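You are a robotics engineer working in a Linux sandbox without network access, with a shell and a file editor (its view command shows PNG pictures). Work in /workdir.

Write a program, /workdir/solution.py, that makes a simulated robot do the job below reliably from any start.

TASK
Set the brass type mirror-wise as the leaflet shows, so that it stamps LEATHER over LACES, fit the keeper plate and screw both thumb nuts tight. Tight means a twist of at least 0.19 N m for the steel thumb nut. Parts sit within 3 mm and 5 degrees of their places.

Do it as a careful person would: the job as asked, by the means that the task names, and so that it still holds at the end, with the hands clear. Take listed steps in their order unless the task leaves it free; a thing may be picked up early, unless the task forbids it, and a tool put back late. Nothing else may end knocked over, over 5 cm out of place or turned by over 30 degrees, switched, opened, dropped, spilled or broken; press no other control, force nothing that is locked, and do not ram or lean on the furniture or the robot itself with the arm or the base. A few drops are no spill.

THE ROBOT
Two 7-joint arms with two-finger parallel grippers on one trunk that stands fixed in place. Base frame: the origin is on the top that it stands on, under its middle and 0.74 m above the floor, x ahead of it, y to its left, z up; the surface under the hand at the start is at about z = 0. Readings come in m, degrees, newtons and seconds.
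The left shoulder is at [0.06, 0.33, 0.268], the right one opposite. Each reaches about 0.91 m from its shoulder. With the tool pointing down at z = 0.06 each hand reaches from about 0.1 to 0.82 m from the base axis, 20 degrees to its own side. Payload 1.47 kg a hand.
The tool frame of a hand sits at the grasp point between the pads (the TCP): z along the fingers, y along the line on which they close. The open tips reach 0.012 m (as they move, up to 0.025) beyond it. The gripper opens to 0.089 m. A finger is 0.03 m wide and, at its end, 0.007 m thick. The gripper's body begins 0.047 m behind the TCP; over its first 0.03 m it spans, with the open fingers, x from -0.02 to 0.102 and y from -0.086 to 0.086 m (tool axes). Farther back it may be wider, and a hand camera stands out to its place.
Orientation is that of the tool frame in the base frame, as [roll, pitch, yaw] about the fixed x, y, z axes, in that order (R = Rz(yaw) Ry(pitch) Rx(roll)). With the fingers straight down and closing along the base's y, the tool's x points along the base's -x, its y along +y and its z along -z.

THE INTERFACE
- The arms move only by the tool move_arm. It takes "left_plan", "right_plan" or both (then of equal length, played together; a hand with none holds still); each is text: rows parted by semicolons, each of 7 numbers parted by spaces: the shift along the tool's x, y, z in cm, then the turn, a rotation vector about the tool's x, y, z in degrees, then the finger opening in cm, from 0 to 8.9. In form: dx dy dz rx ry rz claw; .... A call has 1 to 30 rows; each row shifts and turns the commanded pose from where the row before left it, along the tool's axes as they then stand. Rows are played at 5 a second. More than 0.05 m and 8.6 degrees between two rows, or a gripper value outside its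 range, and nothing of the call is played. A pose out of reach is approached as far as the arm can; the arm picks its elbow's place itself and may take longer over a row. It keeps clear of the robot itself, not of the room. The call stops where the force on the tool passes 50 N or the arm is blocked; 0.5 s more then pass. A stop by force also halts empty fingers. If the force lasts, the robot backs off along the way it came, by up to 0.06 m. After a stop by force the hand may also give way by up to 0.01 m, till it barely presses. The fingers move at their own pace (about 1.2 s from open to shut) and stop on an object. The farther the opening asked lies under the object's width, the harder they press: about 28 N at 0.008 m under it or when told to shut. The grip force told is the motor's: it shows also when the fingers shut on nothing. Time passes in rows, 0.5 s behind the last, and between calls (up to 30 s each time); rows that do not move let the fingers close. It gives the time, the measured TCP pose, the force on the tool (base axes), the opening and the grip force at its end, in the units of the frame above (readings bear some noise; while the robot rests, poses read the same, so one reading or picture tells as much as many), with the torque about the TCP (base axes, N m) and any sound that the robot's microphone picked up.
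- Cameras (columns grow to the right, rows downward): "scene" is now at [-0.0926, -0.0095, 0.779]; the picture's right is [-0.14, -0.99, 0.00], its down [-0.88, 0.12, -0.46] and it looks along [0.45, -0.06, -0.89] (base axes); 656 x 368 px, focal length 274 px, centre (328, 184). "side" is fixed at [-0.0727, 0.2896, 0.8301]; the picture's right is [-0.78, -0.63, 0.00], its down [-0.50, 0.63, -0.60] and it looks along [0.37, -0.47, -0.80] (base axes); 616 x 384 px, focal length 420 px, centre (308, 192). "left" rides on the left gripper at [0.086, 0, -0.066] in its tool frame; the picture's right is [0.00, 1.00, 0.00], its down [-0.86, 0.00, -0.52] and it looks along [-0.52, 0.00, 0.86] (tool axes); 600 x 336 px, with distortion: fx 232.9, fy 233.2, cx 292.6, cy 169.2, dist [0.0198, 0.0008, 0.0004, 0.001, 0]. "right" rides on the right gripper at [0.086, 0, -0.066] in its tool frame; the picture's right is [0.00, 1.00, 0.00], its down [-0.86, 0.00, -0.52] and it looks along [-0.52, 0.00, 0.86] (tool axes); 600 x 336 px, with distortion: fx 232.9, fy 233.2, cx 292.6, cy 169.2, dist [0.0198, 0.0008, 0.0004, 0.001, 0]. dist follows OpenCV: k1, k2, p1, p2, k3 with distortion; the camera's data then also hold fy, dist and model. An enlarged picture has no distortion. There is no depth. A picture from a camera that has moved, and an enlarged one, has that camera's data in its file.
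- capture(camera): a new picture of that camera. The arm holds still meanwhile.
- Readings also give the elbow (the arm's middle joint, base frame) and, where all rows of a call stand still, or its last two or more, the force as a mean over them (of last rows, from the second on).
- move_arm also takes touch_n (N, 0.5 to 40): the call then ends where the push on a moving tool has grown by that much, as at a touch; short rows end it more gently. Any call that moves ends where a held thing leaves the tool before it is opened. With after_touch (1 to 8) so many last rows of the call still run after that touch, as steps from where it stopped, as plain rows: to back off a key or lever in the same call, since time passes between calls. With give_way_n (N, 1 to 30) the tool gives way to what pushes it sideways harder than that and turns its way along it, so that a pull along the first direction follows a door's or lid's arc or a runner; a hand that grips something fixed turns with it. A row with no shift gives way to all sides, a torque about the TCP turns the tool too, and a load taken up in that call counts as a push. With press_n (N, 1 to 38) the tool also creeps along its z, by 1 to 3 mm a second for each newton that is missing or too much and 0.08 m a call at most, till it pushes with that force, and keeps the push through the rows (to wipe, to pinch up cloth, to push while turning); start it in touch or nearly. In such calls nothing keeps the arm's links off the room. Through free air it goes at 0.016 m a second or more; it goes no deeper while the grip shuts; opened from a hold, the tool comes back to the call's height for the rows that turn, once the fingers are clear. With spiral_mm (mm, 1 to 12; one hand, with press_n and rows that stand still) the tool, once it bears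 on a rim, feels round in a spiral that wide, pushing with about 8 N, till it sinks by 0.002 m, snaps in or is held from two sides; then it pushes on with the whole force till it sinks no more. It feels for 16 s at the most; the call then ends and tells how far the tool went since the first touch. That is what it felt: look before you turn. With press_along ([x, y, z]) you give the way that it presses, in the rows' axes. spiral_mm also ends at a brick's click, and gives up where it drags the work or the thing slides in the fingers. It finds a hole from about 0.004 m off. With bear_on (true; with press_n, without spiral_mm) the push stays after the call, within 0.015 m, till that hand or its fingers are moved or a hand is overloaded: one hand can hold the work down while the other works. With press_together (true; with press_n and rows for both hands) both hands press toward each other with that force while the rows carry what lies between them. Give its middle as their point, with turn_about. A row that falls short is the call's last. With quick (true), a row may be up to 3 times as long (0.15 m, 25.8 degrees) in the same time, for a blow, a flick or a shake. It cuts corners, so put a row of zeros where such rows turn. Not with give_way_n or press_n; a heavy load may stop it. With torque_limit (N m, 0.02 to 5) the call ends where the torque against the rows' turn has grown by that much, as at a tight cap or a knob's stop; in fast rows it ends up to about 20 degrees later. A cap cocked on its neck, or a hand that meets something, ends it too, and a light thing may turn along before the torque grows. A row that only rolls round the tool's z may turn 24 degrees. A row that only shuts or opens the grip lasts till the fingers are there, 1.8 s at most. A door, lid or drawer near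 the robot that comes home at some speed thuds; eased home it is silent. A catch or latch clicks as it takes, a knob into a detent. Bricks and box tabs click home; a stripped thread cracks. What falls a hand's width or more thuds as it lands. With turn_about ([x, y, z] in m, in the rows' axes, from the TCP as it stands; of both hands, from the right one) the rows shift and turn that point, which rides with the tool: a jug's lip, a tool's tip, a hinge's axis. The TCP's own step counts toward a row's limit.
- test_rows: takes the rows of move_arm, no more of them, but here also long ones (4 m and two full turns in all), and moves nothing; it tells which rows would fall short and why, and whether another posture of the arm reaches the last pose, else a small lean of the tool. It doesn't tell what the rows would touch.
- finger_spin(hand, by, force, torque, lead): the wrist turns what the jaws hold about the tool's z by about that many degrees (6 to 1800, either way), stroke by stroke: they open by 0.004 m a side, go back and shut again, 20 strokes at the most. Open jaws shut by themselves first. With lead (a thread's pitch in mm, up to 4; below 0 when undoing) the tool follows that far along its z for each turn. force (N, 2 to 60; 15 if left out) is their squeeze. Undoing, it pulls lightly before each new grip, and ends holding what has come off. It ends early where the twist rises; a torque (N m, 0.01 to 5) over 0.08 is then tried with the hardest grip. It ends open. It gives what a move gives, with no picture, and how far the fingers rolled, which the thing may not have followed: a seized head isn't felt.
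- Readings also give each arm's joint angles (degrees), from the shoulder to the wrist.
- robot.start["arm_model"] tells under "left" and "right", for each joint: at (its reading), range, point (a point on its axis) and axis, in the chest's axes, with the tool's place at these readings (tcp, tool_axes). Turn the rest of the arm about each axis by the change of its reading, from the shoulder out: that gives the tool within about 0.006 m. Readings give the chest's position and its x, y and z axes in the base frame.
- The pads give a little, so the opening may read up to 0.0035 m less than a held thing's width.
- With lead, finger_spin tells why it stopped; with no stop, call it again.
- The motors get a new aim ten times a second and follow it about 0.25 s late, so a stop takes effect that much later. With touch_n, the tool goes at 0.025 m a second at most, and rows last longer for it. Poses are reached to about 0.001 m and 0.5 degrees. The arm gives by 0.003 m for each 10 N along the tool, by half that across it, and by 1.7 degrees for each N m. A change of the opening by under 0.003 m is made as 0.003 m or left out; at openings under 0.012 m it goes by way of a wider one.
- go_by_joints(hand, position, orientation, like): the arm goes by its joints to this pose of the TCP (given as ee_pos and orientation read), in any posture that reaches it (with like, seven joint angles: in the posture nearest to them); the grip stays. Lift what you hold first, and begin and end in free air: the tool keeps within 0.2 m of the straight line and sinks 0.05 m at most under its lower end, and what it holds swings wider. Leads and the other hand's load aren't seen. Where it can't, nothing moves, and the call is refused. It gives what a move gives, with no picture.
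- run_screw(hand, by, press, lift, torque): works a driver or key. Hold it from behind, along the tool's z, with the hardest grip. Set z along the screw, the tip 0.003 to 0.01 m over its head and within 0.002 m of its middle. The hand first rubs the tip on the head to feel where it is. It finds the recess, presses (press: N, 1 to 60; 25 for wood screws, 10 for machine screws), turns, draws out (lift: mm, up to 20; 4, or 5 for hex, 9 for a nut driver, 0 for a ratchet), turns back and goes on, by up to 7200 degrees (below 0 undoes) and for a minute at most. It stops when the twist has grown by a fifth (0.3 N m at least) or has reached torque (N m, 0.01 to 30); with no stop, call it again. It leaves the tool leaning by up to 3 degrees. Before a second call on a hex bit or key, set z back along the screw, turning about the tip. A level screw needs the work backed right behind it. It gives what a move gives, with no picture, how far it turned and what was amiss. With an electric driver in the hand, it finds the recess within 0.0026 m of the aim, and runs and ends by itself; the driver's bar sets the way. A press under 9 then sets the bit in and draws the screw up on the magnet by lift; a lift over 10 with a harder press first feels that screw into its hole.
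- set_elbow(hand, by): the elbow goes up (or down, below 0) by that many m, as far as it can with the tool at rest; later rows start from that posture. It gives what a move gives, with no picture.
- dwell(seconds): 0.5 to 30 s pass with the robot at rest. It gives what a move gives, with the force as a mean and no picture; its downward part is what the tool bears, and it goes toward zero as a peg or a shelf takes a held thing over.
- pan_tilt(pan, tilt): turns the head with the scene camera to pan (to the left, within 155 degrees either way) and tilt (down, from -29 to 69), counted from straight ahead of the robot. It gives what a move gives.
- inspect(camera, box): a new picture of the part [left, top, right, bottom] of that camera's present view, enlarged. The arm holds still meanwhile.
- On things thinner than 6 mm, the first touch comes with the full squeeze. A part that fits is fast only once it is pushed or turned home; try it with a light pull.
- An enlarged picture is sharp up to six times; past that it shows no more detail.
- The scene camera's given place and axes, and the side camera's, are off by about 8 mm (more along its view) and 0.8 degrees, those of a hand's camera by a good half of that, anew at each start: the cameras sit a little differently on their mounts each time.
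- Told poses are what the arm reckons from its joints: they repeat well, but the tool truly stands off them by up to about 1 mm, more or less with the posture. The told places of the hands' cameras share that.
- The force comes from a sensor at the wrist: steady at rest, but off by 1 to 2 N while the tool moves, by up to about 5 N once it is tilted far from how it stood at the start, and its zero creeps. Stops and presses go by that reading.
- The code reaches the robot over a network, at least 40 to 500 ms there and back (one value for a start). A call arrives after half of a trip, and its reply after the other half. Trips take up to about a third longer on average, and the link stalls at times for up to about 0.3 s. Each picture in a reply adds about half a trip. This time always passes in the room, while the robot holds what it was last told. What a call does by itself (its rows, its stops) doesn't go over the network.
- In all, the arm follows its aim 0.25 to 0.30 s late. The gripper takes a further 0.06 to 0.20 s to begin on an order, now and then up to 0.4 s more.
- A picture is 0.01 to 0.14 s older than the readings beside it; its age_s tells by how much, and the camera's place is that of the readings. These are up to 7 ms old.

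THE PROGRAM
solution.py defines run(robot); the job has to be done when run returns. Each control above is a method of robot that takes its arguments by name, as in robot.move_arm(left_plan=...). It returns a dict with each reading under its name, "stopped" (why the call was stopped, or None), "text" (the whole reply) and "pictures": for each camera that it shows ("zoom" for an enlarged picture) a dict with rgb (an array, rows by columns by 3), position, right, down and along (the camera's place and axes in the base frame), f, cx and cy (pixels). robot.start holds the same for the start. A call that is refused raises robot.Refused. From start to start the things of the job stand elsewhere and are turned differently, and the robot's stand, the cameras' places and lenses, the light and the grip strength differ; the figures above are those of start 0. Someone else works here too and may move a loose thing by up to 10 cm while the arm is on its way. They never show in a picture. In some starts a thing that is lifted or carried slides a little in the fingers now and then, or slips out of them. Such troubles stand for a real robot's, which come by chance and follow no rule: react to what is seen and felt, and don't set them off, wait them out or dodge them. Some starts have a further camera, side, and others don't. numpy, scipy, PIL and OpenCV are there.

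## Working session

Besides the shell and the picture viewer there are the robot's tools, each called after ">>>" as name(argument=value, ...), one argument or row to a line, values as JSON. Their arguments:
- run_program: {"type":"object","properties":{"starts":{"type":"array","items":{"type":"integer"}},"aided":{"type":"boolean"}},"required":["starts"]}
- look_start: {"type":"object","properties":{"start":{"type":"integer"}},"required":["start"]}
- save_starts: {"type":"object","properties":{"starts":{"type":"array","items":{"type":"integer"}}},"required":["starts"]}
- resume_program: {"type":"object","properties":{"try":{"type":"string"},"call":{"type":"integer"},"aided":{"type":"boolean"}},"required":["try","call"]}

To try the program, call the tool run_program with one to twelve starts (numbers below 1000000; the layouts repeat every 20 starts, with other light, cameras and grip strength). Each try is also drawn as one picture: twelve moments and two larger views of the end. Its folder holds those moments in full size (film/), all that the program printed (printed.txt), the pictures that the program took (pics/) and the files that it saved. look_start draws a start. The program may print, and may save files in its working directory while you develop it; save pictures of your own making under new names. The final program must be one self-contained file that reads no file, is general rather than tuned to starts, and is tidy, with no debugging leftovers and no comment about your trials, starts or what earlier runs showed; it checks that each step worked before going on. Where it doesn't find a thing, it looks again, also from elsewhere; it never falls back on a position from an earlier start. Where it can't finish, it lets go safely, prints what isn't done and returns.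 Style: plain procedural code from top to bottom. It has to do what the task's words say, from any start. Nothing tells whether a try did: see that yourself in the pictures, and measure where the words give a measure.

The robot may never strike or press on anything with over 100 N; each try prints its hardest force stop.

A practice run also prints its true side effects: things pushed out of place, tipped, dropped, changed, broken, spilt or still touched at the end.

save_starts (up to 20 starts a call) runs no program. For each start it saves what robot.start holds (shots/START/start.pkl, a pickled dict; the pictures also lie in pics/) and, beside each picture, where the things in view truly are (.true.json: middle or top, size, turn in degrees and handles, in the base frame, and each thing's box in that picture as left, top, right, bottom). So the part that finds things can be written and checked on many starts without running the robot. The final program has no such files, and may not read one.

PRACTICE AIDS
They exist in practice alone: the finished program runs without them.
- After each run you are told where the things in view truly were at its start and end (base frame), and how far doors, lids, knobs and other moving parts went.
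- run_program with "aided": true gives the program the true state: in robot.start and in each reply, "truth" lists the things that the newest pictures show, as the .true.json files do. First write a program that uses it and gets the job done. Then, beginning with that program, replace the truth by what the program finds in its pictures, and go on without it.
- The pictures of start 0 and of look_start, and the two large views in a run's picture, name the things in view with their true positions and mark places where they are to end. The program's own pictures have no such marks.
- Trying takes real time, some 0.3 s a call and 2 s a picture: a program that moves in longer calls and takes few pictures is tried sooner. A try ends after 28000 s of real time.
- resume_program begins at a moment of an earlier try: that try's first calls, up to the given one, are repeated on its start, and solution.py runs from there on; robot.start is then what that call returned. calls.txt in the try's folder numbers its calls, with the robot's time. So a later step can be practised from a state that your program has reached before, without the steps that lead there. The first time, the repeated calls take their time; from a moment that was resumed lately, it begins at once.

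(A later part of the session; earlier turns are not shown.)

```bash
cd /workdir && ls -la . src dev runs && wc -l src/*.py
```

```text
.:
total 76
drwxr-xr-x  9 agent agent  4096 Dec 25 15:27 .
drwxr-xr-x 22 root  root   4096 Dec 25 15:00 ..
drwxr-xr-x  2 agent agent  4096 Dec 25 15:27 dev
drwxr-xr-x  2 agent agent  4096 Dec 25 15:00 pics
drwxr-xr-x 12 agent agent  4096 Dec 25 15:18 runs
drwxr-xr-x 22 agent agent  4096 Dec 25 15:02 shots
-rw-r--r--  1 agent agent 35382 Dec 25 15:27 solution.py
drwxr-xr-x  2 agent agent  4096 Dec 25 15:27 src
drwxr-xr-x  3 agent agent  4096 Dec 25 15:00 start0
drwxr-xr-x  2 agent agent  4096 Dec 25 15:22 tmp

dev:
total 52
drwxr-xr-x 2 agent agent 4096 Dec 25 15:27 .
drwxr-xr-x 9 agent agent 4096 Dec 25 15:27 ..
-rw-r--r-- 1 agent agent 1805 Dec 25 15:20 arm0.py
-rw-r--r-- 1 agent agent 1949 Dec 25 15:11 base.py
-rw-r--r-- 1 agent agent  226 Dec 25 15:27 build.py
-rw-r--r-- 1 agent agent  880 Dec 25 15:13 cal0.py
-rw-r--r-- 1 agent agent 2614 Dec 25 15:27 hook_collect.py
-rw-r--r-- 1 agent agent 3053 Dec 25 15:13 meas0.py
-rw-r--r-- 1 agent agent 1777 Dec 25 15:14 meas1.py
-rw-r--r-- 1 agent agent 1598 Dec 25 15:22 meas2.py
-rw-r--r-- 1 agent agent  676 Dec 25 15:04 mont.py
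-rw-r--r-- 1 agent agent  889 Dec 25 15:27 t_setup.py
-rw-r--r-- 1 agent agent 3325 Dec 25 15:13 vis0.py

runs:
total 48
drwxr-xr-x 12 agent agent 4096 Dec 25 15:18 .
drwxr-xr-x  9 agent agent 4096 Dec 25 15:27 ..
drwxr-xr-x  4 agent agent 4096 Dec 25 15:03 002_start0
drwxr-xr-x  4 agent agent 4096 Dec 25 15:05 003_start0
drwxr-xr-x  4 agent agent 4096 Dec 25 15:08 004_start0
drwxr-xr-x  4 agent agent 4096 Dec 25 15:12 005_start0
drwxr-xr-x  4 agent agent 4096 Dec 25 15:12 005_start1
drwxr-xr-x  4 agent agent 4096 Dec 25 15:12 005_start10
drwxr-xr-x  4 agent agent 4096 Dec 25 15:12 005_start3
drwxr-xr-x  4 agent agent 4096 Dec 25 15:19 006_start1
drwxr-xr-x  4 agent agent 4096 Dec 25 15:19 006_start16
drwxr-xr-x  4 agent agent 4096 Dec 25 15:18 006_start7

src:
total 52
drwxr-xr-x 2 agent agent  4096 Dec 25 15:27 .
drwxr-xr-x 9 agent agent  4096 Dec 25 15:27 ..
-rw-r--r-- 1 agent agent   942 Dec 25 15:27 1_head.py
-rw-r--r-- 1 agent agent  4093 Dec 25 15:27 2_geom.py
-rw-r--r-- 1 agent agent  4621 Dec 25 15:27 3_shapes.py
-rw-r--r-- 1 agent agent  7628 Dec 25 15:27 4_motion.py
-rw-r--r-- 1 agent agent 10484 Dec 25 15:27 5_vision.py
-rw-r--r-- 1 agent agent  5000 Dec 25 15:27 6_setup.py
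   32 src/1_head.py
  115 src/2_geom.py
   90 src/3_shapes.py
  169 src/4_motion.py
  200 src/5_vision.py
  107 src/6_setup.py
  713 total
```

```bash
cd /workdir && cat src/1_head.py src/2_geom.py src/3_shapes.py
```

```text
"""Sets brass type for LEATHER over LACES, fits the keeper plate and tightens both thumb nuts.

Poses are 4 x 4 matrices in the base frame; lengths are in metres and angles in degrees.
The holder's frame lies in the middle of its top face, with x toward its handle.
A block's frame lies in its middle, with y toward the letter's head and z out of its face.
"""
from types import SimpleNamespace as Record

import cv2
import numpy as np
from scipy.spatial.transform import Rotation

MM = 0.001
HANDS = ("left", "right")
SIDE = {"left": 1, "right": -1}

BOARD_TOP = 14 * MM
HOLDER_TOP = 30 * MM
SLOT_DEPTH = 8 * MM
STUD_Y = 88 * MM
STUD_HEIGHT = 13 * MM
ROWS = (("LEATHER", 17 * MM, 57.2 * MM), ("LACES", -17 * MM, 41.1 * MM))  # word, x, half length
BLOCK_HALF = np.array([8, 11.5, 12.2]) * MM
PLATE_HALF = np.array([30, 102, 2]) * MM
NUT_HALF = np.array([12.5, 12.5, 5]) * MM
LEAFLET_LEAN = 32

TRAVEL_Z = 0.115
LOOK_Z = 0.19
OPEN = 0.0885


# ---------------------------------------------------------------- geometry

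def pose(position=(0, 0, 0), rotvec=(0, 0, 0)):
    result = np.eye(4)
    result[:3, :3] = cv2.Rodrigues(np.radians(np.array(rotvec, float)))[0]
    result[:3, 3] = position
    return result


def turn(x=0, y=0, z=0):
    return pose(rotvec=(x, y, z))


def rotvec_of(frame):
    return Rotation.from_matrix(frame[:3, :3]).as_rotvec(degrees=True)


def inverse(frame):
    return np.linalg.inv(frame)


def apply(frame, points):
    return np.asarray(points) @ frame[:3, :3].T + frame[:3, 3]


def moved_to(frame, position):
    result = frame.copy()
    result[:3, 3] = position
    return result


def raised(frame, height):
    return pose((0, 0, height)) @ frame


def unit(vector):
    return vector / np.maximum(np.linalg.norm(vector, axis=-1, keepdims=True), 1e-9)


def heading(vector):
    return np.degrees(np.arctan2(vector[1], vector[0]))


def wrap(angle):
    return (angle + 180) % 360 - 180


def slant(vector):
    """The angle between a unit vector and straight up."""
    return np.degrees(np.arccos(np.clip(vector[2], -1, 1)))


def level(frame):
    """The frame turned by the least angle that points its z straight up."""
    axis = unit(np.cross(frame[:3, 2], [0, 0, 1]))
    return moved_to(pose(rotvec=axis * slant(frame[:3, 2])) @ frame, frame[:3, 3])


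def tool_down(position, yaw, tilt=0):
    """A tool pose with the fingers down; a positive tilt lowers the camera."""
    return pose(position) @ turn(z=yaw) @ turn(y=180) @ turn(y=tilt)


def boxes(*spans):
    """Boxes, as frames and half sizes, from (x0, x1, y0, y1, z0, z1) in mm."""
    spans = np.array(spans, float).reshape(-1, 3, 2) * MM
    frames = np.tile(np.eye(4), (len(spans), 1, 1))
    frames[:, :3, 3] = spans.mean(axis=2)
    return frames, np.abs(spans[..., 1] - spans[..., 0]) / 2


def placed(frame, solid):
    return frame @ solid[0], solid[1]


def joined(solids):
    solids = [boxes(), *solids]
    return np.concatenate([s[0] for s in solids]), np.concatenate([s[1] for s in solids])


def clearance(frames, solid, obstacles, enough=0.02):
    """For each pose of a solid, its least gap to the obstacles, by separating axes."""
    moving = np.asarray(frames)[:, None] @ solid[0]
    offset = moving[:, :, None, :3, 3] - obstacles[0][:, :3, 3]
    outside = np.abs(np.einsum("nmoi,oij->nmoj", offset, obstacles[0][:, :3, :3])) - obstacles[1]
    rough = np.linalg.norm(np.maximum(outside, 0), axis=-1) - np.linalg.norm(solid[1], axis=1)[:, None]
    n, m, o = np.nonzero(rough < enough)
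    axes = moving[n, m, :3, :3]
    r = axes.transpose(0, 2, 1) @ obstacles[0][o, :3, :3]
    t = np.einsum("ki,kij->kj", -offset[n, m, o], axes)
    a, b, size = solid[1][m], obstacles[1][o], np.abs(r)
    gap = np.maximum((np.abs(t) - a - np.einsum("kij,kj->ki", size, b)).max(axis=1),
                     (np.abs(np.einsum("ki,kij->kj", t, r)) - b - np.einsum("ki,kij->kj", a, size)).max(axis=1))
    for i, j in np.ndindex(3, 3):
        i1, i2, j1, j2 = (i + 1) % 3, (i + 2) % 3, (j + 1) % 3, (j + 2) % 3
        apart = (np.abs(t[:, i2] * r[:, i1, j] - t[:, i1] * r[:, i2, j])
                 - a[:, i1] * size[:, i2, j] - a[:, i2] * size[:, i1, j]
                 - b[:, j1] * size[:, i, j2] - b[:, j2] * size[:, i, j1])
        length = np.hypot(r[:, i1, j], r[:, i2, j])
        gap = np.where(length > 0.05, np.maximum(gap, apart / np.maximum(length, 0.05)), gap)
    least = np.full(len(moving), enough)
    np.minimum.at(least, n, gap)
    return least


def hidden(points, eye, solid, shrink=0.0):
    """Tells for each point whether a box stands between it and the eye."""
    frames, halves = solid[0], solid[1] - shrink
    start = np.einsum("oi,oij->oj", eye - frames[:, :3, 3], frames[:, :3, :3])
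    way = np.einsum("ni,oij->noj", points - eye, frames[:, :3, :3]) + 1e-12
    one, other = (-halves - start) / way, (halves - start) / way
    enter, leave = np.minimum(one, other).max(axis=2), np.maximum(one, other).min(axis=2)
    return ((enter < leave) & (enter < 1) & (leave > 0)).any(axis=1)


# ---------------------------------------------------------------- shapes

def edges(corners, step, closed=True, sign=0):
    """Points along a line of corners given in mm, as rows of (point, direction, sign).

    The sign is 1 where the left of the line, seen from above, is the brighter side, else 0.
    """
    corners = np.array(corners, float)
    if closed:
        corners = np.vstack([corners, corners[:1]])
    rows = []
    for start, end in zip(corners, corners[1:]):
        count = max(1, round(np.linalg.norm(end - start) / step))
        for part in (np.arange(count) + 0.5) / count:
            rows.append([*(start + (end - start) * part) * MM, *unit(end - start), sign])
    return np.array(rows)


def rectangle(x0, x1, y0, y1, z):
    return [(x0, y0, z), (x1, y0, z), (x1, y1, z), (x0, y1, z)]


def ring(radius, z, count):
    angles = np.linspace(0, 2 * np.pi, count, endpoint=False)
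    zero = np.zeros(count)
    return np.column_stack([radius * MM * np.cos(angles), radius * MM * np.sin(angles), zero + z * MM,
                            -np.sin(angles), np.cos(angles), zero, zero])


def fingertip(opening):
    """How far the fingers reach past the TCP; their links swing them forward as they close."""
    return np.sqrt(0.055 ** 2 - (opening / 2 - 0.009) ** 2) - 0.0299


def finger_solid(opening):
    gap, tip = opening / 2 / MM, fingertip(opening) / MM
    spans = []
    for s in (-1, 1):
        spans += [(-16, 16, s * gap, s * (gap + 7), tip - 40, tip),
                  (-10, 10, s * gap, s * (gap + 13), tip - 40, tip - 6),
                  (-16, 16, s * gap, s * (gap + 34), tip - 72, tip - 40)]
    return boxes(*spans)


def hand_solid(opening):
    wide = max(66, opening / 2 / MM + 42)
    return joined([finger_solid(opening),
                   boxes((-21, 21, -wide, wide, -77, -47), (-40, 40, -wide, wide, -160, -77),
                         (20, 104, -25, 25, -125, -47), (-52, 52, -52, 52, -300, -160))])


HOLDER_OUTLINE = edges(rectangle(-38, 38, -105, 105, 0), 2.5, sign=1)
HOLDER_SLOTS = np.vstack([edges(rectangle(5, 29, -57.2, 57.2, 0), 2.5),
                          edges(rectangle(-29, -5, -41.1, 41.1, 0), 2.5)])
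HOLDER_HANDLE = np.vstack([edges([(58, y, -8), (110, y, -8)], 2.5, closed=False) for y in (-7, 7)])
BOARD_OUTLINE = edges(rectangle(-135, 145, -300, 300, -16), 8)
BOARD_SOLID = boxes((-135, 145, -300, 300, -30, -16))
HOLDER_SOLID = boxes((-38, 38, -105, 105, -16, -8), (-38, -29, -105, 105, -8, 0), (-5, 5, -105, 105, -8, 0),
                     (29, 38, -105, 105, -8, 0), (5, 29, 57, 105, -8, 0), (5, 29, -105, -57, -8, 0),
                     (-29, -5, 41, 105, -8, 0), (-29, -5, -105, -41, -8, 0), (38, 117, -8, 8, -16, 0),
                     (-3, 3, 85, 91, 0, 13), (-3, 3, -91, -85, 0, 13))
RESTS_SOLID = boxes((-134, -66, 55, 65, -16, -8), (-134, -66, -65, -55, -16, -8),
                    (-94, -86, 146, 154, -16, -8), (-94, -86, -154, -146, -16, -8))
TABLE_SOLID = boxes((-500, 1000, -1000, 1000, -100, 0))
ROBOT_SOLID = boxes((-60, 65, -60, 60, 0, 800), (-10, 130, 260, 400, 0, 330), (-10, 130, -400, -260, 0, 330))

LEAFLET_FOOT = edges([(x, y, z) for x, y, z in ((37.5, 210, 60), (0, 210, 0), (0, -210, 0), (37.5, -210, 60))],
                     5, closed=False, sign=1)
LEAFLET_SOLID = placed(turn(y=LEAFLET_LEAN), boxes((-1, 10, -213, 213, 0, 300)))

BLOCK_SOLID = boxes((-8, 8, -11.5, 11.5, -12.2, -4.4), (-8, 8, -9, 9, -4.4, 12.2))
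BLOCK_CORE = boxes((-8, 8, -11.5, 11.5, -11.4, -4.4), (-8, 8, -9, 9, -11.4, 9.6))
BLOCK_PANEL = rectangle(-7.45, 7.45, -7.95, 7.95, 10.3)
BLOCK_PROFILE = [(-11.5, -11.7), (11.5, -11.7), (11.5, -4.4), (9, -4.4), (9, 9.6), (-9, 9.6), (-9, -4.4),
                 (-11.5, -4.4)]
BLOCK_EDGES = np.vstack([edges([(x, y, z) for y, z in BLOCK_PROFILE], 1.5) for x in (-8, 8)]
                        + [edges([(-8, y, z), (8, y, z)], 1.5, closed=False) for y, z in BLOCK_PROFILE])

PLATE_SOLID = boxes((-30, 30, -102, 102, -2, 2))
PLATE_EDGES = np.vstack([edges(rectangle(-30, 30, -102, 102, 2), 2.5),
                         edges(rectangle(7.2, 26.8, -57.3, 57.3, 2), 2.5),
                         edges(rectangle(-26.8, -7.2, -41.3, 41.3, 2), 2.5),
                         ring(3.6, 2, 16) + [0, STUD_Y, 0, 0, 0, 0, 0],
                         ring(3.6, 2, 16) - [0, STUD_Y, 0, 0, 0, 0, 0]])

NUT_SOLID = joined([placed(turn(z=a), boxes((-12.3, 12.3, -3.3, 3.3, -5, 5))) for a in range(0, 180, 30)])
NUT_CORE = joined([placed(turn(z=a), boxes((-11.3, 11.3, -3, 3, -5, 5))) for a in range(0, 180, 30)])
NUT_EDGES = np.vstack([ring(11.8, 5, 48), ring(3.4, 5, 20), ring(12, -5, 48)])
```

```bash
cd /workdir && cat src/4_motion.py
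```

```text
# ---------------------------------------------------------------- moving

def tool_pose(reading, hand):
    result = pose(reading[hand + "_ee_pos"])
    result[:3, :3] = Rotation.from_euler("xyz", reading[hand + "_orientation"], degrees=True).as_matrix()
    return result


def other(hand):
    return HANDS[1 - HANDS.index(hand)]


def shoulder(hand):
    return np.array([0.06, 0.33 * SIDE[hand], 0.268])


def posture(hand, tool):
    """The arm's strain (1 at the edge of what is safe) and its last joint, with the elbow on top."""
    along = tool[:3, 2]
    flange = tool[:3, 3] - 0.247 * along - shoulder(hand)
    forearm = np.array([*unit(flange[:2]), -0.6])
    for _ in range(4):
        offset = unit(forearm - along * (forearm @ along))
        wrist = flange - 0.076 * offset
        out, span = np.hypot(*wrist[:2]), np.linalg.norm(wrist)
        rise = np.arctan2(wrist[2], out) + np.arccos(np.clip((span ** 2 - 0.0347) / (0.5954 * span), -1, 1))
        dip = np.arctan2(wrist[2] - 0.2977 * np.sin(rise), out - 0.2977 * np.cos(rise)) - 0.2225
        forearm = np.array([*unit(wrist[:2]) * np.cos(dip), np.sin(dip)])
    bend = np.degrees(np.arccos(np.clip(forearm @ along, -1, 1)))
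    inward = -SIDE[hand] * heading(wrist)
    elbow_out = -0.2977 * np.cos(rise) * np.sin(np.radians(np.clip(inward + 25, 0, 90)))
    strain = max(abs(span - 0.392) / 0.242, (100 - bend) / 88, (bend - 100) / 50, elbow_out / 0.14)
    return strain, SIDE[hand] * heading(offset @ tool[:3, :3])


def strain_at(hand, tool):
    strain, roll = posture(hand, tool)
    return max(strain, abs(roll) / 165)


def thing_solid(thing):
    return placed(thing.pose, {"block": BLOCK_SOLID, "nut": NUT_SOLID, "plate": PLATE_SOLID}[thing.kind])


def fixtures(job):
    return joined([TABLE_SOLID, placed(job.holder, joined([BOARD_SOLID, HOLDER_SOLID, RESTS_SOLID]))])


def obstacles(job, hand, without=None):
    """All that this hand must keep clear of."""
    return joined([fixtures(job), ROBOT_SOLID, placed(job.leaflet, LEAFLET_SOLID),
                   placed(park_pose(job, other(hand)), hand_solid(OPEN))]
                  + [thing_solid(thing) for thing in job.things if thing is not without])


def park_pose(job, hand):
    return tool_down((0.36, job.holder[1, 3] + 0.52 * SIDE[hand], 0.2), 180)


def swing_and_yaw(tool):
    """Splits a tool's attitude into a lean, as a rotation vector, and a yaw."""
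    upright = level(tool @ turn(y=180))
    return rotvec_of(tool @ turn(y=180) @ upright.T), heading(upright[:3, 0])


def between(start, end, laps=0, stride=0.045, pivot=None):
    """Poses a row apart from start to end: straight, or in an arc about a pivot."""
    (lean0, yaw0), (lean1, yaw1) = swing_and_yaw(start), swing_and_yaw(end)
    spin = wrap(yaw1 - yaw0) + 360 * laps
    a, b = start[:3, 3], end[:3, 3]
    length = np.linalg.norm(b - a) * (1 if pivot is None else 1.3)
    count = int(np.ceil(max(length / stride, np.hypot(spin, np.linalg.norm(lean1 - lean0)) / 7, 1)))
    poses = []
    for part in np.arange(1, count + 1) / count:
        point = a + (b - a) * part
        if pivot is not None:
            radius = (1 - part) * np.hypot(*(a - pivot)[:2]) + part * np.hypot(*(b - pivot)[:2])
            point[:2] = pivot[:2] + radius * unit((point - pivot)[:2])
        poses.append(pose(point, lean0 + (lean1 - lean0) * part) @ tool_down((0, 0, 0), yaw0 + spin * part))
    return poses


def play(job, hand, poses, opening=None, **options):
    """Moves a hand through poses. Returns why it stopped early, or None."""
    arm = job.arms[hand]
    if opening is not None:
        arm.opening = float(np.clip(opening, 0, OPEN))
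    for first in range(0, len(poses), 30):
        chain = [arm.aim] + poses[first:first + 30]
        steps = [inverse(a) @ b for a, b in zip(chain, chain[1:])]
        rows = [[*step[:3, 3] * 100, *rotvec_of(step), arm.opening * 100] for step in steps]
        plan = ";".join(" ".join(f"{value:.4f}" for value in row) for row in rows)
        job.reading = job.robot.move_arm(**{hand + "_plan": plan}, **options)
        stopped = job.reading["stopped"] or ("out of reach" if "out of reach" in job.reading["text"] else None)
        if stopped or "press_n" in options:
            arm.aim = tool_pose(job.reading, hand)
            if stopped and "on the row's line" in stopped:
                arm.aim = nearest_on(chain, arm.aim[:3, 3])
            if stopped:
                return stopped
        else:
            arm.aim = chain[-1]
    return None


def nearest_on(chain, point):
    """The pose on a chain of poses that lies nearest to a point."""
    options = []
    for a, b in zip(chain, chain[1:]):
        way = b[:3, 3] - a[:3, 3]
        part = np.clip((point - a[:3, 3]) @ way / max(way @ way, 1e-12), 0, 1)
        options.append(moved_to(a @ pose(rotvec=rotvec_of(inverse(a) @ b) * part), a[:3, 3] + way * part))
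    return min(options, key=lambda option: np.linalg.norm(option[:3, 3] - point))


def slide(job, hand, goal, stride=0.045, rest=0, opening=None, **options):
    """Moves a hand straight to a goal nearby, and rests there for some rows."""
    return play(job, hand, between(job.arms[hand].aim, goal, stride=stride) + [goal] * rest, opening, **options)


def set_grip(job, hand, opening):
    play(job, hand, [job.arms[hand].aim] * 2, opening)
    return job.reading[hand + "_grip_width"]


def route(job, hand, goal, solid, avoid):
    """Rows that lift the hand, carry it across and lower it to a goal, or None if there is no safe way."""
    start = job.arms[hand].aim
    ends = [raised(end, max(0, TRAVEL_Z - end[2, 3])) for end in (start, goal)]
    up = between(start, ends[0]) if ends[0][2, 3] > start[2, 3] else []
    down = between(ends[1], goal) if ends[1][2, 3] > goal[2, 3] else []
    limit = max(1.03, posture(hand, start)[0] + 0.05, *(posture(hand, end)[0] + 0.02 for end in ends))
    roll = posture(hand, start)[1]
    roll += 360 * round((job.reading[hand + "_joint angles"][6] - roll) / 360)
    via = tool_down((0.36, 0.1 * SIDE[hand], 0.14), 180 + heading((0.3, -0.23 * SIDE[hand])))
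    ways = [between(*ends, laps, pivot=pivot) for pivot in (None, shoulder(hand)) for laps in (0, -1, 1)]
    ways += [between(ends[0], via, a) + between(via, ends[1], b) for a in (0, -1, 1) for b in (0, -1, 1)]
    for across in ways:
        strains, rolls = np.array([posture(hand, step) for step in up + across + down]).T
        rolls = np.unwrap([roll, *rolls], period=360)
        if (strains.max() <= limit and np.abs(rolls).max() <= max(176, abs(roll) + 3)
                and clearance(across, solid, avoid).min() > 0.006):
            return up + across + down
    return None


def travel(job, hand, goal, opening=None, load=None, rest=0):
    """Takes a hand to a goal by a safe way, with the other hand parked. Returns why it stopped, or None.

    The load is the held thing's solid in the tool's frame.
    """
    if not job.arms[other(hand)].parked:
        park(job, other(hand))
    job.arms[hand].parked = False
    solid = joined([hand_solid(OPEN if load is None else job.reading[hand + "_grip_width"])]
                   + ([] if load is None else [load]))
    poses = route(job, hand, goal, solid, obstacles(job, hand))
    if poses is None:
        return "no safe way"
    return play(job, hand, poses + [goal] * rest, opening)


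def park(job, hand):
    poses = route(job, hand, park_pose(job, hand), hand_solid(OPEN), obstacles(job, hand))
    if poses is None or play(job, hand, poses):
        raise RuntimeError(f"the {hand} hand cannot get out of the way")
    job.arms[hand].parked = True
```

```bash
cd /workdir && cat src/5_vision.py src/6_setup.py dev/hook_collect.py dev/build.py
```

```text
# ---------------------------------------------------------------- seeing

def camera_pose(picture):
    result = pose(picture["position"])
    axes = np.column_stack([picture["right"], picture["down"], picture["along"]])
    result[:3, :3] = Rotation.from_matrix(axes).as_matrix()
    return result


def make_view(picture, correction):
    """An enlarged picture with its camera's corrected pose."""
    rgb = picture["rgb"].astype(np.float32)
    return Record(pose=camera_pose(picture) @ correction, focal=picture["f"],
                  centre=np.array([picture["cx"], picture["cy"]]), rgb=cv2.GaussianBlur(rgb, (0, 0), 0.8),
                  screens=boxes(), tool=None)


def project(view, points):
    local = (points - view.pose[:3, 3]) @ view.pose[:3, :3]
    return local[..., :2] / np.maximum(local[..., 2:], 1e-3) * view.focal + view.centre


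def sample(image, pixels):
    pixels = pixels.astype(np.float32)
    return cv2.remap(image, pixels[..., 0], pixels[..., 1], cv2.INTER_LINEAR, borderMode=cv2.BORDER_REPLICATE)


def in_picture(view, pixels, margin=2):
    height, width = view.rgb.shape[:2]
    return ((pixels >= margin) & (pixels < [width - 1 - margin, height - 1 - margin])).all(axis=-1)


def enlarge(job, camera, at, correction, target, span):
    """A view of a target that shows a given span across, from a camera that stands at a pose."""
    lens = job.robot.start["pictures"][camera]
    size = np.array(lens["rgb"].shape[1::-1])
    local = apply(inverse(at), target)
    middle = local[:2] / local[2] * lens["f"] + [lens["cx"], lens["cy"]]
    half = size / 2 * np.clip(span * lens["f"] / local[2] / size[0], 1 / 6, 0.9)
    middle = np.clip(middle, half, size - half)
    box = [int(round(value)) for value in (*(middle - half), *(middle + half))]
    return make_view(job.robot.inspect(camera=camera, box=box)["pictures"]["zoom"], correction)


def hand_view(job, hand, target, span):
    arm = job.arms[hand]
    view = enlarge(job, hand, arm.aim @ arm.mount @ arm.correction, arm.correction, target, span)
    view.tool = view.pose @ inverse(arm.mount @ arm.correction)
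    view.screens = placed(view.tool, finger_solid(job.reading[hand + "_grip_width"]))
    return view


def scene_view(job, target, span):
    return enlarge(job, "scene", job.head @ job.head_correction, job.head_correction, target, span)


def from_above(view, grid):
    """A view's colours at a grid of points, and which of those points it shows."""
    pixels = project(view, grid)
    shrink = np.linalg.norm(pixels[1, 1] - pixels[0, 0]) / 2 ** 0.5
    image = cv2.GaussianBlur(view.rgb, (0, 0), 0.4 * shrink) if shrink > 1.5 else view.rgb
    return sample(image, pixels), in_picture(view, pixels)


def ground_grid(middle, reach, cell, height):
    x, y = (middle[k] + cell * np.arange(-round(reach[k] / cell), round(reach[k] / cell) + 1) for k in (0, 1))
    return np.stack([*np.meshgrid(x, y), np.full((len(y), len(x)), height)], axis=-1)


def edge_field(colours):
    """The edges of an image as two channels: their strength times cosine and sine of twice their angle."""
    logs = np.log(colours + 25)
    dx, dy = cv2.Sobel(logs, -1, 1, 0, scale=1 / 8), cv2.Sobel(logs, -1, 0, 1, scale=1 / 8)
    field = np.stack([(dy ** 2 - dx ** 2).mean(axis=2), (-2 * dx * dy).mean(axis=2)], axis=-1)
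    return cv2.GaussianBlur(field / (np.linalg.norm(field, axis=2, keepdims=True) + 0.05 ** 2), (0, 0), 0.8)


def on_ground(points, eye, height):
    """Where points appear on a level plane, seen from the eye."""
    return eye[:2] + (points[:, :2] - eye[:2]) * (height - eye[2]) / (points[:, 2:] - eye[2])


def seen_edges(model, core, frame, eye):
    if core is None:
        return model
    return model[~hidden(model[:, :3], apply(inverse(frame), eye), core, 0.3 * MM)]


def match(views, model, core, guesses, reach, cell, tint=None):
    """Slides each guessed pose over the ground and scores how well the views show the model's edges there.

    The guesses share their x and y. A tint gives, for a view and the colours on a grid, how much each
    point looks like the thing, and for a pose the polygons that should look so and those that shouldn't.
    Returns for each guess a map of scores, and the grid of shifts that belongs to the maps.
    """
    middle = guesses[0][:3, 3]
    height = np.mean([guess[2, 3] for guess in guesses])
    pad = int((np.linalg.norm(model[:, :3], axis=1).max() * 1.3 + 0.006) / cell)
    grid = ground_grid(middle, np.round(np.divide(reach, cell)) * cell + pad * cell, cell, height)
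    scores = [0] * len(guesses)
    for view in views:
        eye = view.pose[:3, 3]
        colours, shown = from_above(view, grid)
        shown &= ~hidden(grid.reshape(-1, 3), eye, view.screens, -2 * MM).reshape(shown.shape)
        looks = np.zeros(shown.shape) if tint is None else tint[0](view, colours, grid)
        field = (np.dstack([edge_field(colours), looks]) * shown[..., None]).astype(np.float32)
        for k, guess in enumerate(guesses):
            part = seen_edges(model, core, guess, eye)
            spots = on_ground(apply(guess, part[:, :3]), eye, height)
            ahead = on_ground(apply(guess, part[:, :3] + part[:, 3:6] * MM), eye, height) - spots
            angle = 2 * np.arctan2(ahead[:, 1], ahead[:, 0])
            weight = np.minimum(np.linalg.norm(ahead, axis=1) / MM, 1)
            column, row = np.clip(np.round((spots - middle[:2]) / cell).astype(int) + pad, 0, 2 * pad).T
            stamp = np.zeros((2 * pad + 1, 2 * pad + 1, 3), np.float32)
            np.add.at(stamp, (row, column), np.column_stack([np.cos(angle), np.sin(angle), 0 * angle])
                      * (weight / weight.sum())[:, None])
            if tint is not None:
                stamp[..., 2] = tint[1](guess, eye, lambda p: (on_ground(p, eye, height) - middle[:2]) / cell + pad,
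                                        stamp.shape[:2])
            scores[k] = scores[k] + cv2.matchTemplate(field, stamp, cv2.TM_CCORR) / len(views)
    return scores, (grid[pad:-pad, pad:-pad] - middle) * [1, 1, 0]


def best_matches(views, model, core, guesses, reach, cell, tint=None):
    """Each guess at its best shift, as (score, pose), the best first."""
    scores, shifts = match(views, model, core, guesses, reach, cell, tint)
    found = [(float(score.max()), pose(shifts.reshape(-1, 3)[score.argmax()]) @ guess)
             for score, guess in zip(scores, guesses)]
    return sorted(found, key=lambda item: -item[0])


def find_edges(view, frame, part, reach):
    """Looks across each projected edge for the picture's edge. Returns its pixels, normals and what was found."""
    points = apply(frame, part[:, :3])
    pixels = project(view, points)
    along = unit(project(view, points + part[:, 3:6] @ frame[:3, :3].T * 0.1 * MM) - pixels)
    across = along[:, ::-1] * [1, -1]
    reach = max(2.0, reach * view.focal / np.median((points - view.pose[:3, 3]) @ view.pose[:3, 2]))
    steps = np.linspace(-reach - 1, reach + 1, int(min(4 * reach, 120)) // 2 * 2 + 5)
    profile = sum(sample(view.rgb, (pixels + k * along)[:, None] + across[:, None] * steps[:, None])
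                  for k in (-1.5, 0, 1.5)) / 3
    slope = (profile[:, 2:] - profile[:, :-2]) / (steps[2] - steps[0])
    strength = np.where(part[:, 6:] == 0, np.sqrt((slope ** 2).mean(axis=2)), slope.mean(axis=2) * part[:, 6:])
    contrast = strength / (profile[:, 1:-1].mean(axis=2) + 25)
    left, mid, right = strength[:, :-2], strength[:, 1:-1], strength[:, 2:]
    worth = ((mid >= left) & (mid > right)) * np.minimum(contrast[:, 1:-1], 0.1) * (1.5 - (steps[2:-2] / reach) ** 2)
    pick = (np.arange(len(part)), worth.argmax(axis=1))
    offset = steps[2:-2][pick[1]] + (steps[1] - steps[0]) * np.clip(
        (left - right)[pick] / np.minimum(2 * (left - 2 * mid + right)[pick], -1e-6), -0.5, 0.5)
    found = (worth[pick] > 0) & (contrast[:, 1:-1][pick] > 0.018)
    return pixels + across * offset[:, None], across, found


def fit_edges(views, model, core, place, spread, reaches, screens=None):
    """Fits numbers, each near zero within its spread, so that place(numbers, view) puts the model on its edges.

    Returns the numbers and the share of the edges in sight that the pictures bear out.
    """
    numbers = np.zeros(len(spread))
    for reach in reaches:
        sightings, count = [], 0
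        for view in views:
            frame, eye = place(numbers, view), view.pose[:3, 3]
            part = seen_edges(model, core, frame, eye)
            points = apply(frame, part[:, :3])
            free = in_picture(view, project(view, points), 4) & ~hidden(points, eye, view.screens, -0.5 * MM)
            if screens is not None:
                free &= ~hidden(points, eye, screens, 0.7 * MM)
            if free.sum() > 2:
                pixels, across, found = find_edges(view, frame, part[free], reach)
                scale = np.median((points[free] - eye) @ view.pose[:3, 2]) / view.focal
                sightings.append((view, part[free][found], pixels[found], across[found] * scale))
                count += free.sum()
        if sum(len(sighting[1]) for sighting in sightings) < 10:
            return numbers, 0.0

        def misses(values):
            return np.concatenate([((project(v, apply(place(values, v), part[:, :3])) - pixels) * across).sum(axis=1)
                                   for v, part, pixels, across in sightings])

        miss = misses(numbers)
        slopes = np.column_stack([(misses(numbers + step) - miss) / 1e-3 for step in np.diag(spread) * 1e-3])
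        change = np.zeros(len(spread))
        for _ in range(6):
            weight = 1 / (1 + ((miss + slopes @ change) / (reach / 3)) ** 2) ** 2 / (reach / 1.5) ** 2
            change = -np.linalg.solve((slopes.T * weight) @ slopes + np.eye(len(spread)),
                                      (slopes.T * weight) @ miss + numbers / spread)
        numbers = numbers + change * spread
    return numbers, float((np.abs(miss + slopes @ change) < reach / 2).sum() / count)


def fit_pose(views, model, core, guess, spread, reaches, screens=None):
    """Refines a pose. The spread is in mm along and in degrees about the base's axes; reaches are in mm."""
    def place(numbers, _):
        return moved_to(pose(rotvec=numbers[3:]) @ guess, guess[:3, 3] + numbers[:3] * MM)

    numbers, support = fit_edges(views, model, core, place, np.array(spread, float), np.array(reaches) * MM, screens)
    return place(numbers, None), support


# ---------------------------------------------------------------- finding the work

def begin(robot):
    """The record of all that is known, with the hands drawn aside."""
    job = Record(robot=robot, reading=robot.start, arms={}, things=[], holder=None, leaflet=None,
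                 head=None, head_correction=np.eye(4))
    for hand in HANDS:
        aim = tool_pose(robot.start, hand)
        job.arms[hand] = Record(aim=aim, opening=OPEN, parked=False, correction=np.eye(4), holder=None,
                                mount=inverse(aim) @ camera_pose(robot.start["pictures"][hand]))
    for hand in HANDS:
        aside = tool_down((0.38, 0.4 * SIDE[hand], 0.22), 120 * SIDE[hand])
        if slide(job, hand, aside):
            raise RuntimeError(f"the {hand} hand cannot get out of the way")
    return job


def aim_head(job, target):
    way = np.subtract(target, job.robot.start["pictures"]["scene"]["position"])
    job.robot.pan_tilt(pan=float(heading(way)), tilt=float(min(slant(unit(way)) - 90, 68)))
    job.head = camera_pose(job.robot.capture(camera="scene")["pictures"]["scene"])


def find_holder(job):
    """Finds the holder and its board with the head camera."""
    model = np.vstack([HOLDER_OUTLINE, HOLDER_SLOTS, HOLDER_HANDLE])
    for target in ((0.35, 0, HOLDER_TOP), (0.35, 0.2, HOLDER_TOP), (0.35, -0.2, HOLDER_TOP)):
        aim_head(job, target)
        view = scene_view(job, target, 1.05)
        guesses = [pose(target, (0, 0, yaw)) for yaw in range(-30, 31, 2)]
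        for _, guess in best_matches([view], model, None, guesses, (0.15, 0.2), 2 * MM)[:3]:
            holder, support = fit_pose([view], np.vstack([HOLDER_OUTLINE, BOARD_OUTLINE]), None, guess,
                                       (10, 10, 15, 1, 1, 2), (8, 8, 5, 3, 2))
            if support > 0.6:
                job.holder = moved_to(level(holder), (*holder[:2, 3], HOLDER_TOP))
                return view, holder
    raise RuntimeError("the type holder is not in sight")


def correct_head(job, view, holder_seen):
    """Corrects the head camera's pose so that it shows the holder where it is known to be."""
    truer = job.holder @ inverse(holder_seen) @ view.pose
    job.head_correction = job.head_correction @ inverse(view.pose) @ truer
    view.pose = truer
    return job.holder


def find_leaflet(job):
    """Finds the foot of the leaflet, which stands behind the board and is in the hands' way."""
    for span in (0.9, 1.2):
        middle = apply(job.holder, (0.23, 0, -HOLDER_TOP))
        view = scene_view(job, middle, span)
        guesses = [moved_to(job.holder, middle) @ turn(z=yaw) for yaw in range(-16, 17)]
        fits = [fit_pose([view], LEAFLET_FOOT, None, guess, (10, 10, 0.1, 0.1, 0.1, 2), (12, 8, 4, 2))
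                for _, guess in best_matches([view], LEAFLET_FOOT, None, guesses, (0.07, 0.12), 2 * MM)[:3]]
        leaflet, support = max(fits, key=lambda fit: fit[1])
        if support > 0.6:
            job.leaflet = leaflet
            return
    raise RuntimeError("the leaflet is not in sight")


def calibrate(job, hand):
    """Finds how the hand's camera truly sits, and the holder's pose, from views of the holder all round."""
    arm = job.arms[hand]
    bearing = heading(job.holder[:3, 3] - shoulder(hand))
    views = []
    for yaw in (40, 130, 220, 310):
        attitude = tool_down((0, 0, 0), bearing + yaw * SIDE[hand], 15)
        goal = moved_to(attitude, apply(job.holder, (0, 0, 0.175)) - apply(attitude, arm.mount[:3, 3]))
        if not travel(job, hand, goal, OPEN, rest=3):
            views.append(hand_view(job, hand, job.holder[:3, 3], 0.32))
    model = np.vstack([HOLDER_OUTLINE, HOLDER_SLOTS, HOLDER_HANDLE])
    guesses = [job.holder @ turn(z=yaw) for yaw in range(-4, 5)]
    guess = best_matches(views, model, None, guesses, (0.03, 0.03), 2 * MM)[0][1] if views else job.holder

    def camera_shift(numbers):
        return pose(numbers[6:9] * MM, numbers[9:])

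    def place(numbers, view):
        holder = guess @ pose(numbers[:3] * MM, numbers[3:6])
        return view.pose @ inverse(view.pose @ camera_shift(numbers)) @ holder

    spread = np.array([10, 10, 0.01, 0.1, 0.1, 2, 6, 6, 10, 1, 1, 1])
    numbers, support = fit_edges(views, HOLDER_OUTLINE, None, place, spread,
                                 np.array([12, 12, 8, 6, 4, 2, 1, 1]) * MM)
    if len(views) < 3 or support < 0.7:
        return False
    arm.correction = arm.correction @ camera_shift(numbers)
    arm.holder = guess @ pose(numbers[:3] * MM, numbers[3:6])
    job.holder = level(arm.holder)
    return True


def set_up(robot):
    job = begin(robot)
    view, seen = find_holder(job)
    seen = correct_head(job, view, seen)
    find_leaflet(job)
    for hand in HANDS:
        if not (calibrate(job, hand) or calibrate(job, hand)):
            raise RuntimeError(f"the {hand} camera does not make out the holder")
    job.leaflet = job.holder @ inverse(seen) @ job.leaflet
    correct_head(job, view, seen)
    return job


import pickle
LOG=[]
_mv=make_view
def make_view(picture,correction):
    v=_mv(picture,correction); v.png=cv2.imencode('.png',picture['rgb'])[1]; return v
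def keep(tag,v): LOG.append((tag,{k:x for k,x in vars(v).items() if k!='rgb'}))
_play=play
def play(job,hand,poses,opening=None,**o):
    r=_play(job,hand,poses,opening,**o)
    LOG.append(('move',hand,job.arms[hand].aim,tool_pose(job.reading,hand),job.reading[hand+'_joint angles'],job.reading[hand+'_elbow'],r,len(poses)))
    if r: print('STOP',hand,r[:80])
    return r
def run(robot):
    T=robot.start['truth']; T=T['things'] if isinstance(T,dict) else T
    job=None
    try:
        job=set_up(robot)
        t=[t for t in T if t['name']=='type holder'][0]
        Ht=pose(t['centre'],(0,0,t['yaw']+90))@pose((-.039,0,.001))
        print([((a.holder[:3,3]-Ht[:3,3])*1000).round(1).tolist() for a in job.arms.values()])
        park(job,'right')
        for y in (-0.2,0.2): keep('tile',scene_view(job,apply(job.holder,(0.02,y,-0.02)),0.72))
        items=sorted([t for t in T if 'block' in t['name'] or 'nut' in t['name']],key=lambda t:t['centre'][1])
        for t in items:
            c=np.array(t['centre'])
            hand='left' if c[1]>job.holder[1,3] else 'right'
            best=None
            for yaw in range(0,360,30):
                A=tool_down((0,0,0),yaw); m=job.arms[hand].mount@job.arms[hand].correction
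                gs=[moved_to(A,np.array([*(c+apply(A,(b,s,0)))[:2],LOOK_Z])-apply(A,m[:3,3])) for b,s in ((0.02,0.1),(0.02,-0.1),(0.09,0))]
                st=max(strain_at(hand,g) for g in gs)
                if st<1 and clearance(gs,hand_solid(OPEN),obstacles(job,hand)).min()>0.01:
                    cost=abs(wrap(yaw-180))/180+3*max(0,st-0.85)
                    if best is None or cost<best[0]: best=(cost,gs)
            if best is None: print('no look',c); continue
            for g in best[1]:
                r=travel(job,hand,g,OPEN,rest=1)
                if r: print(r,c); continue
                keep(('look',t['name'],tuple(c),hand),hand_view(job,hand,c,0.1))
        if robot.start['left_ee_pos'][0]>0.44:
            for k in range(4):
                g=tool_down(apply(job.holder,(0.02*k,0.002*k,0.1)),90); travel(job,'left',g)
                for i in range(6):
                    LOG.append(('settle',k,i,((np.array(job.reading['left_ee_pos'])-g[:3,3])*1000).round(1)))
                    job.reading=robot.dwell(seconds=0.5)
        park(job,'left')
    finally:
        pickle.dump((LOG,T,None if job is None else dict(holder=job.holder,leaflet=job.leaflet,arms=job.arms)),open('log.pkl','wb'))
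import sys,glob
s=''.join(open(f).read() for f in sorted(glob.glob('/workdir/src/*.py'))).rstrip()+'\n'
for h in sys.argv[1:]: s+='\n\n'+open(h).read()
open('/workdir/solution.py','w').write(s)
compile(s,'solution.py','exec')
```

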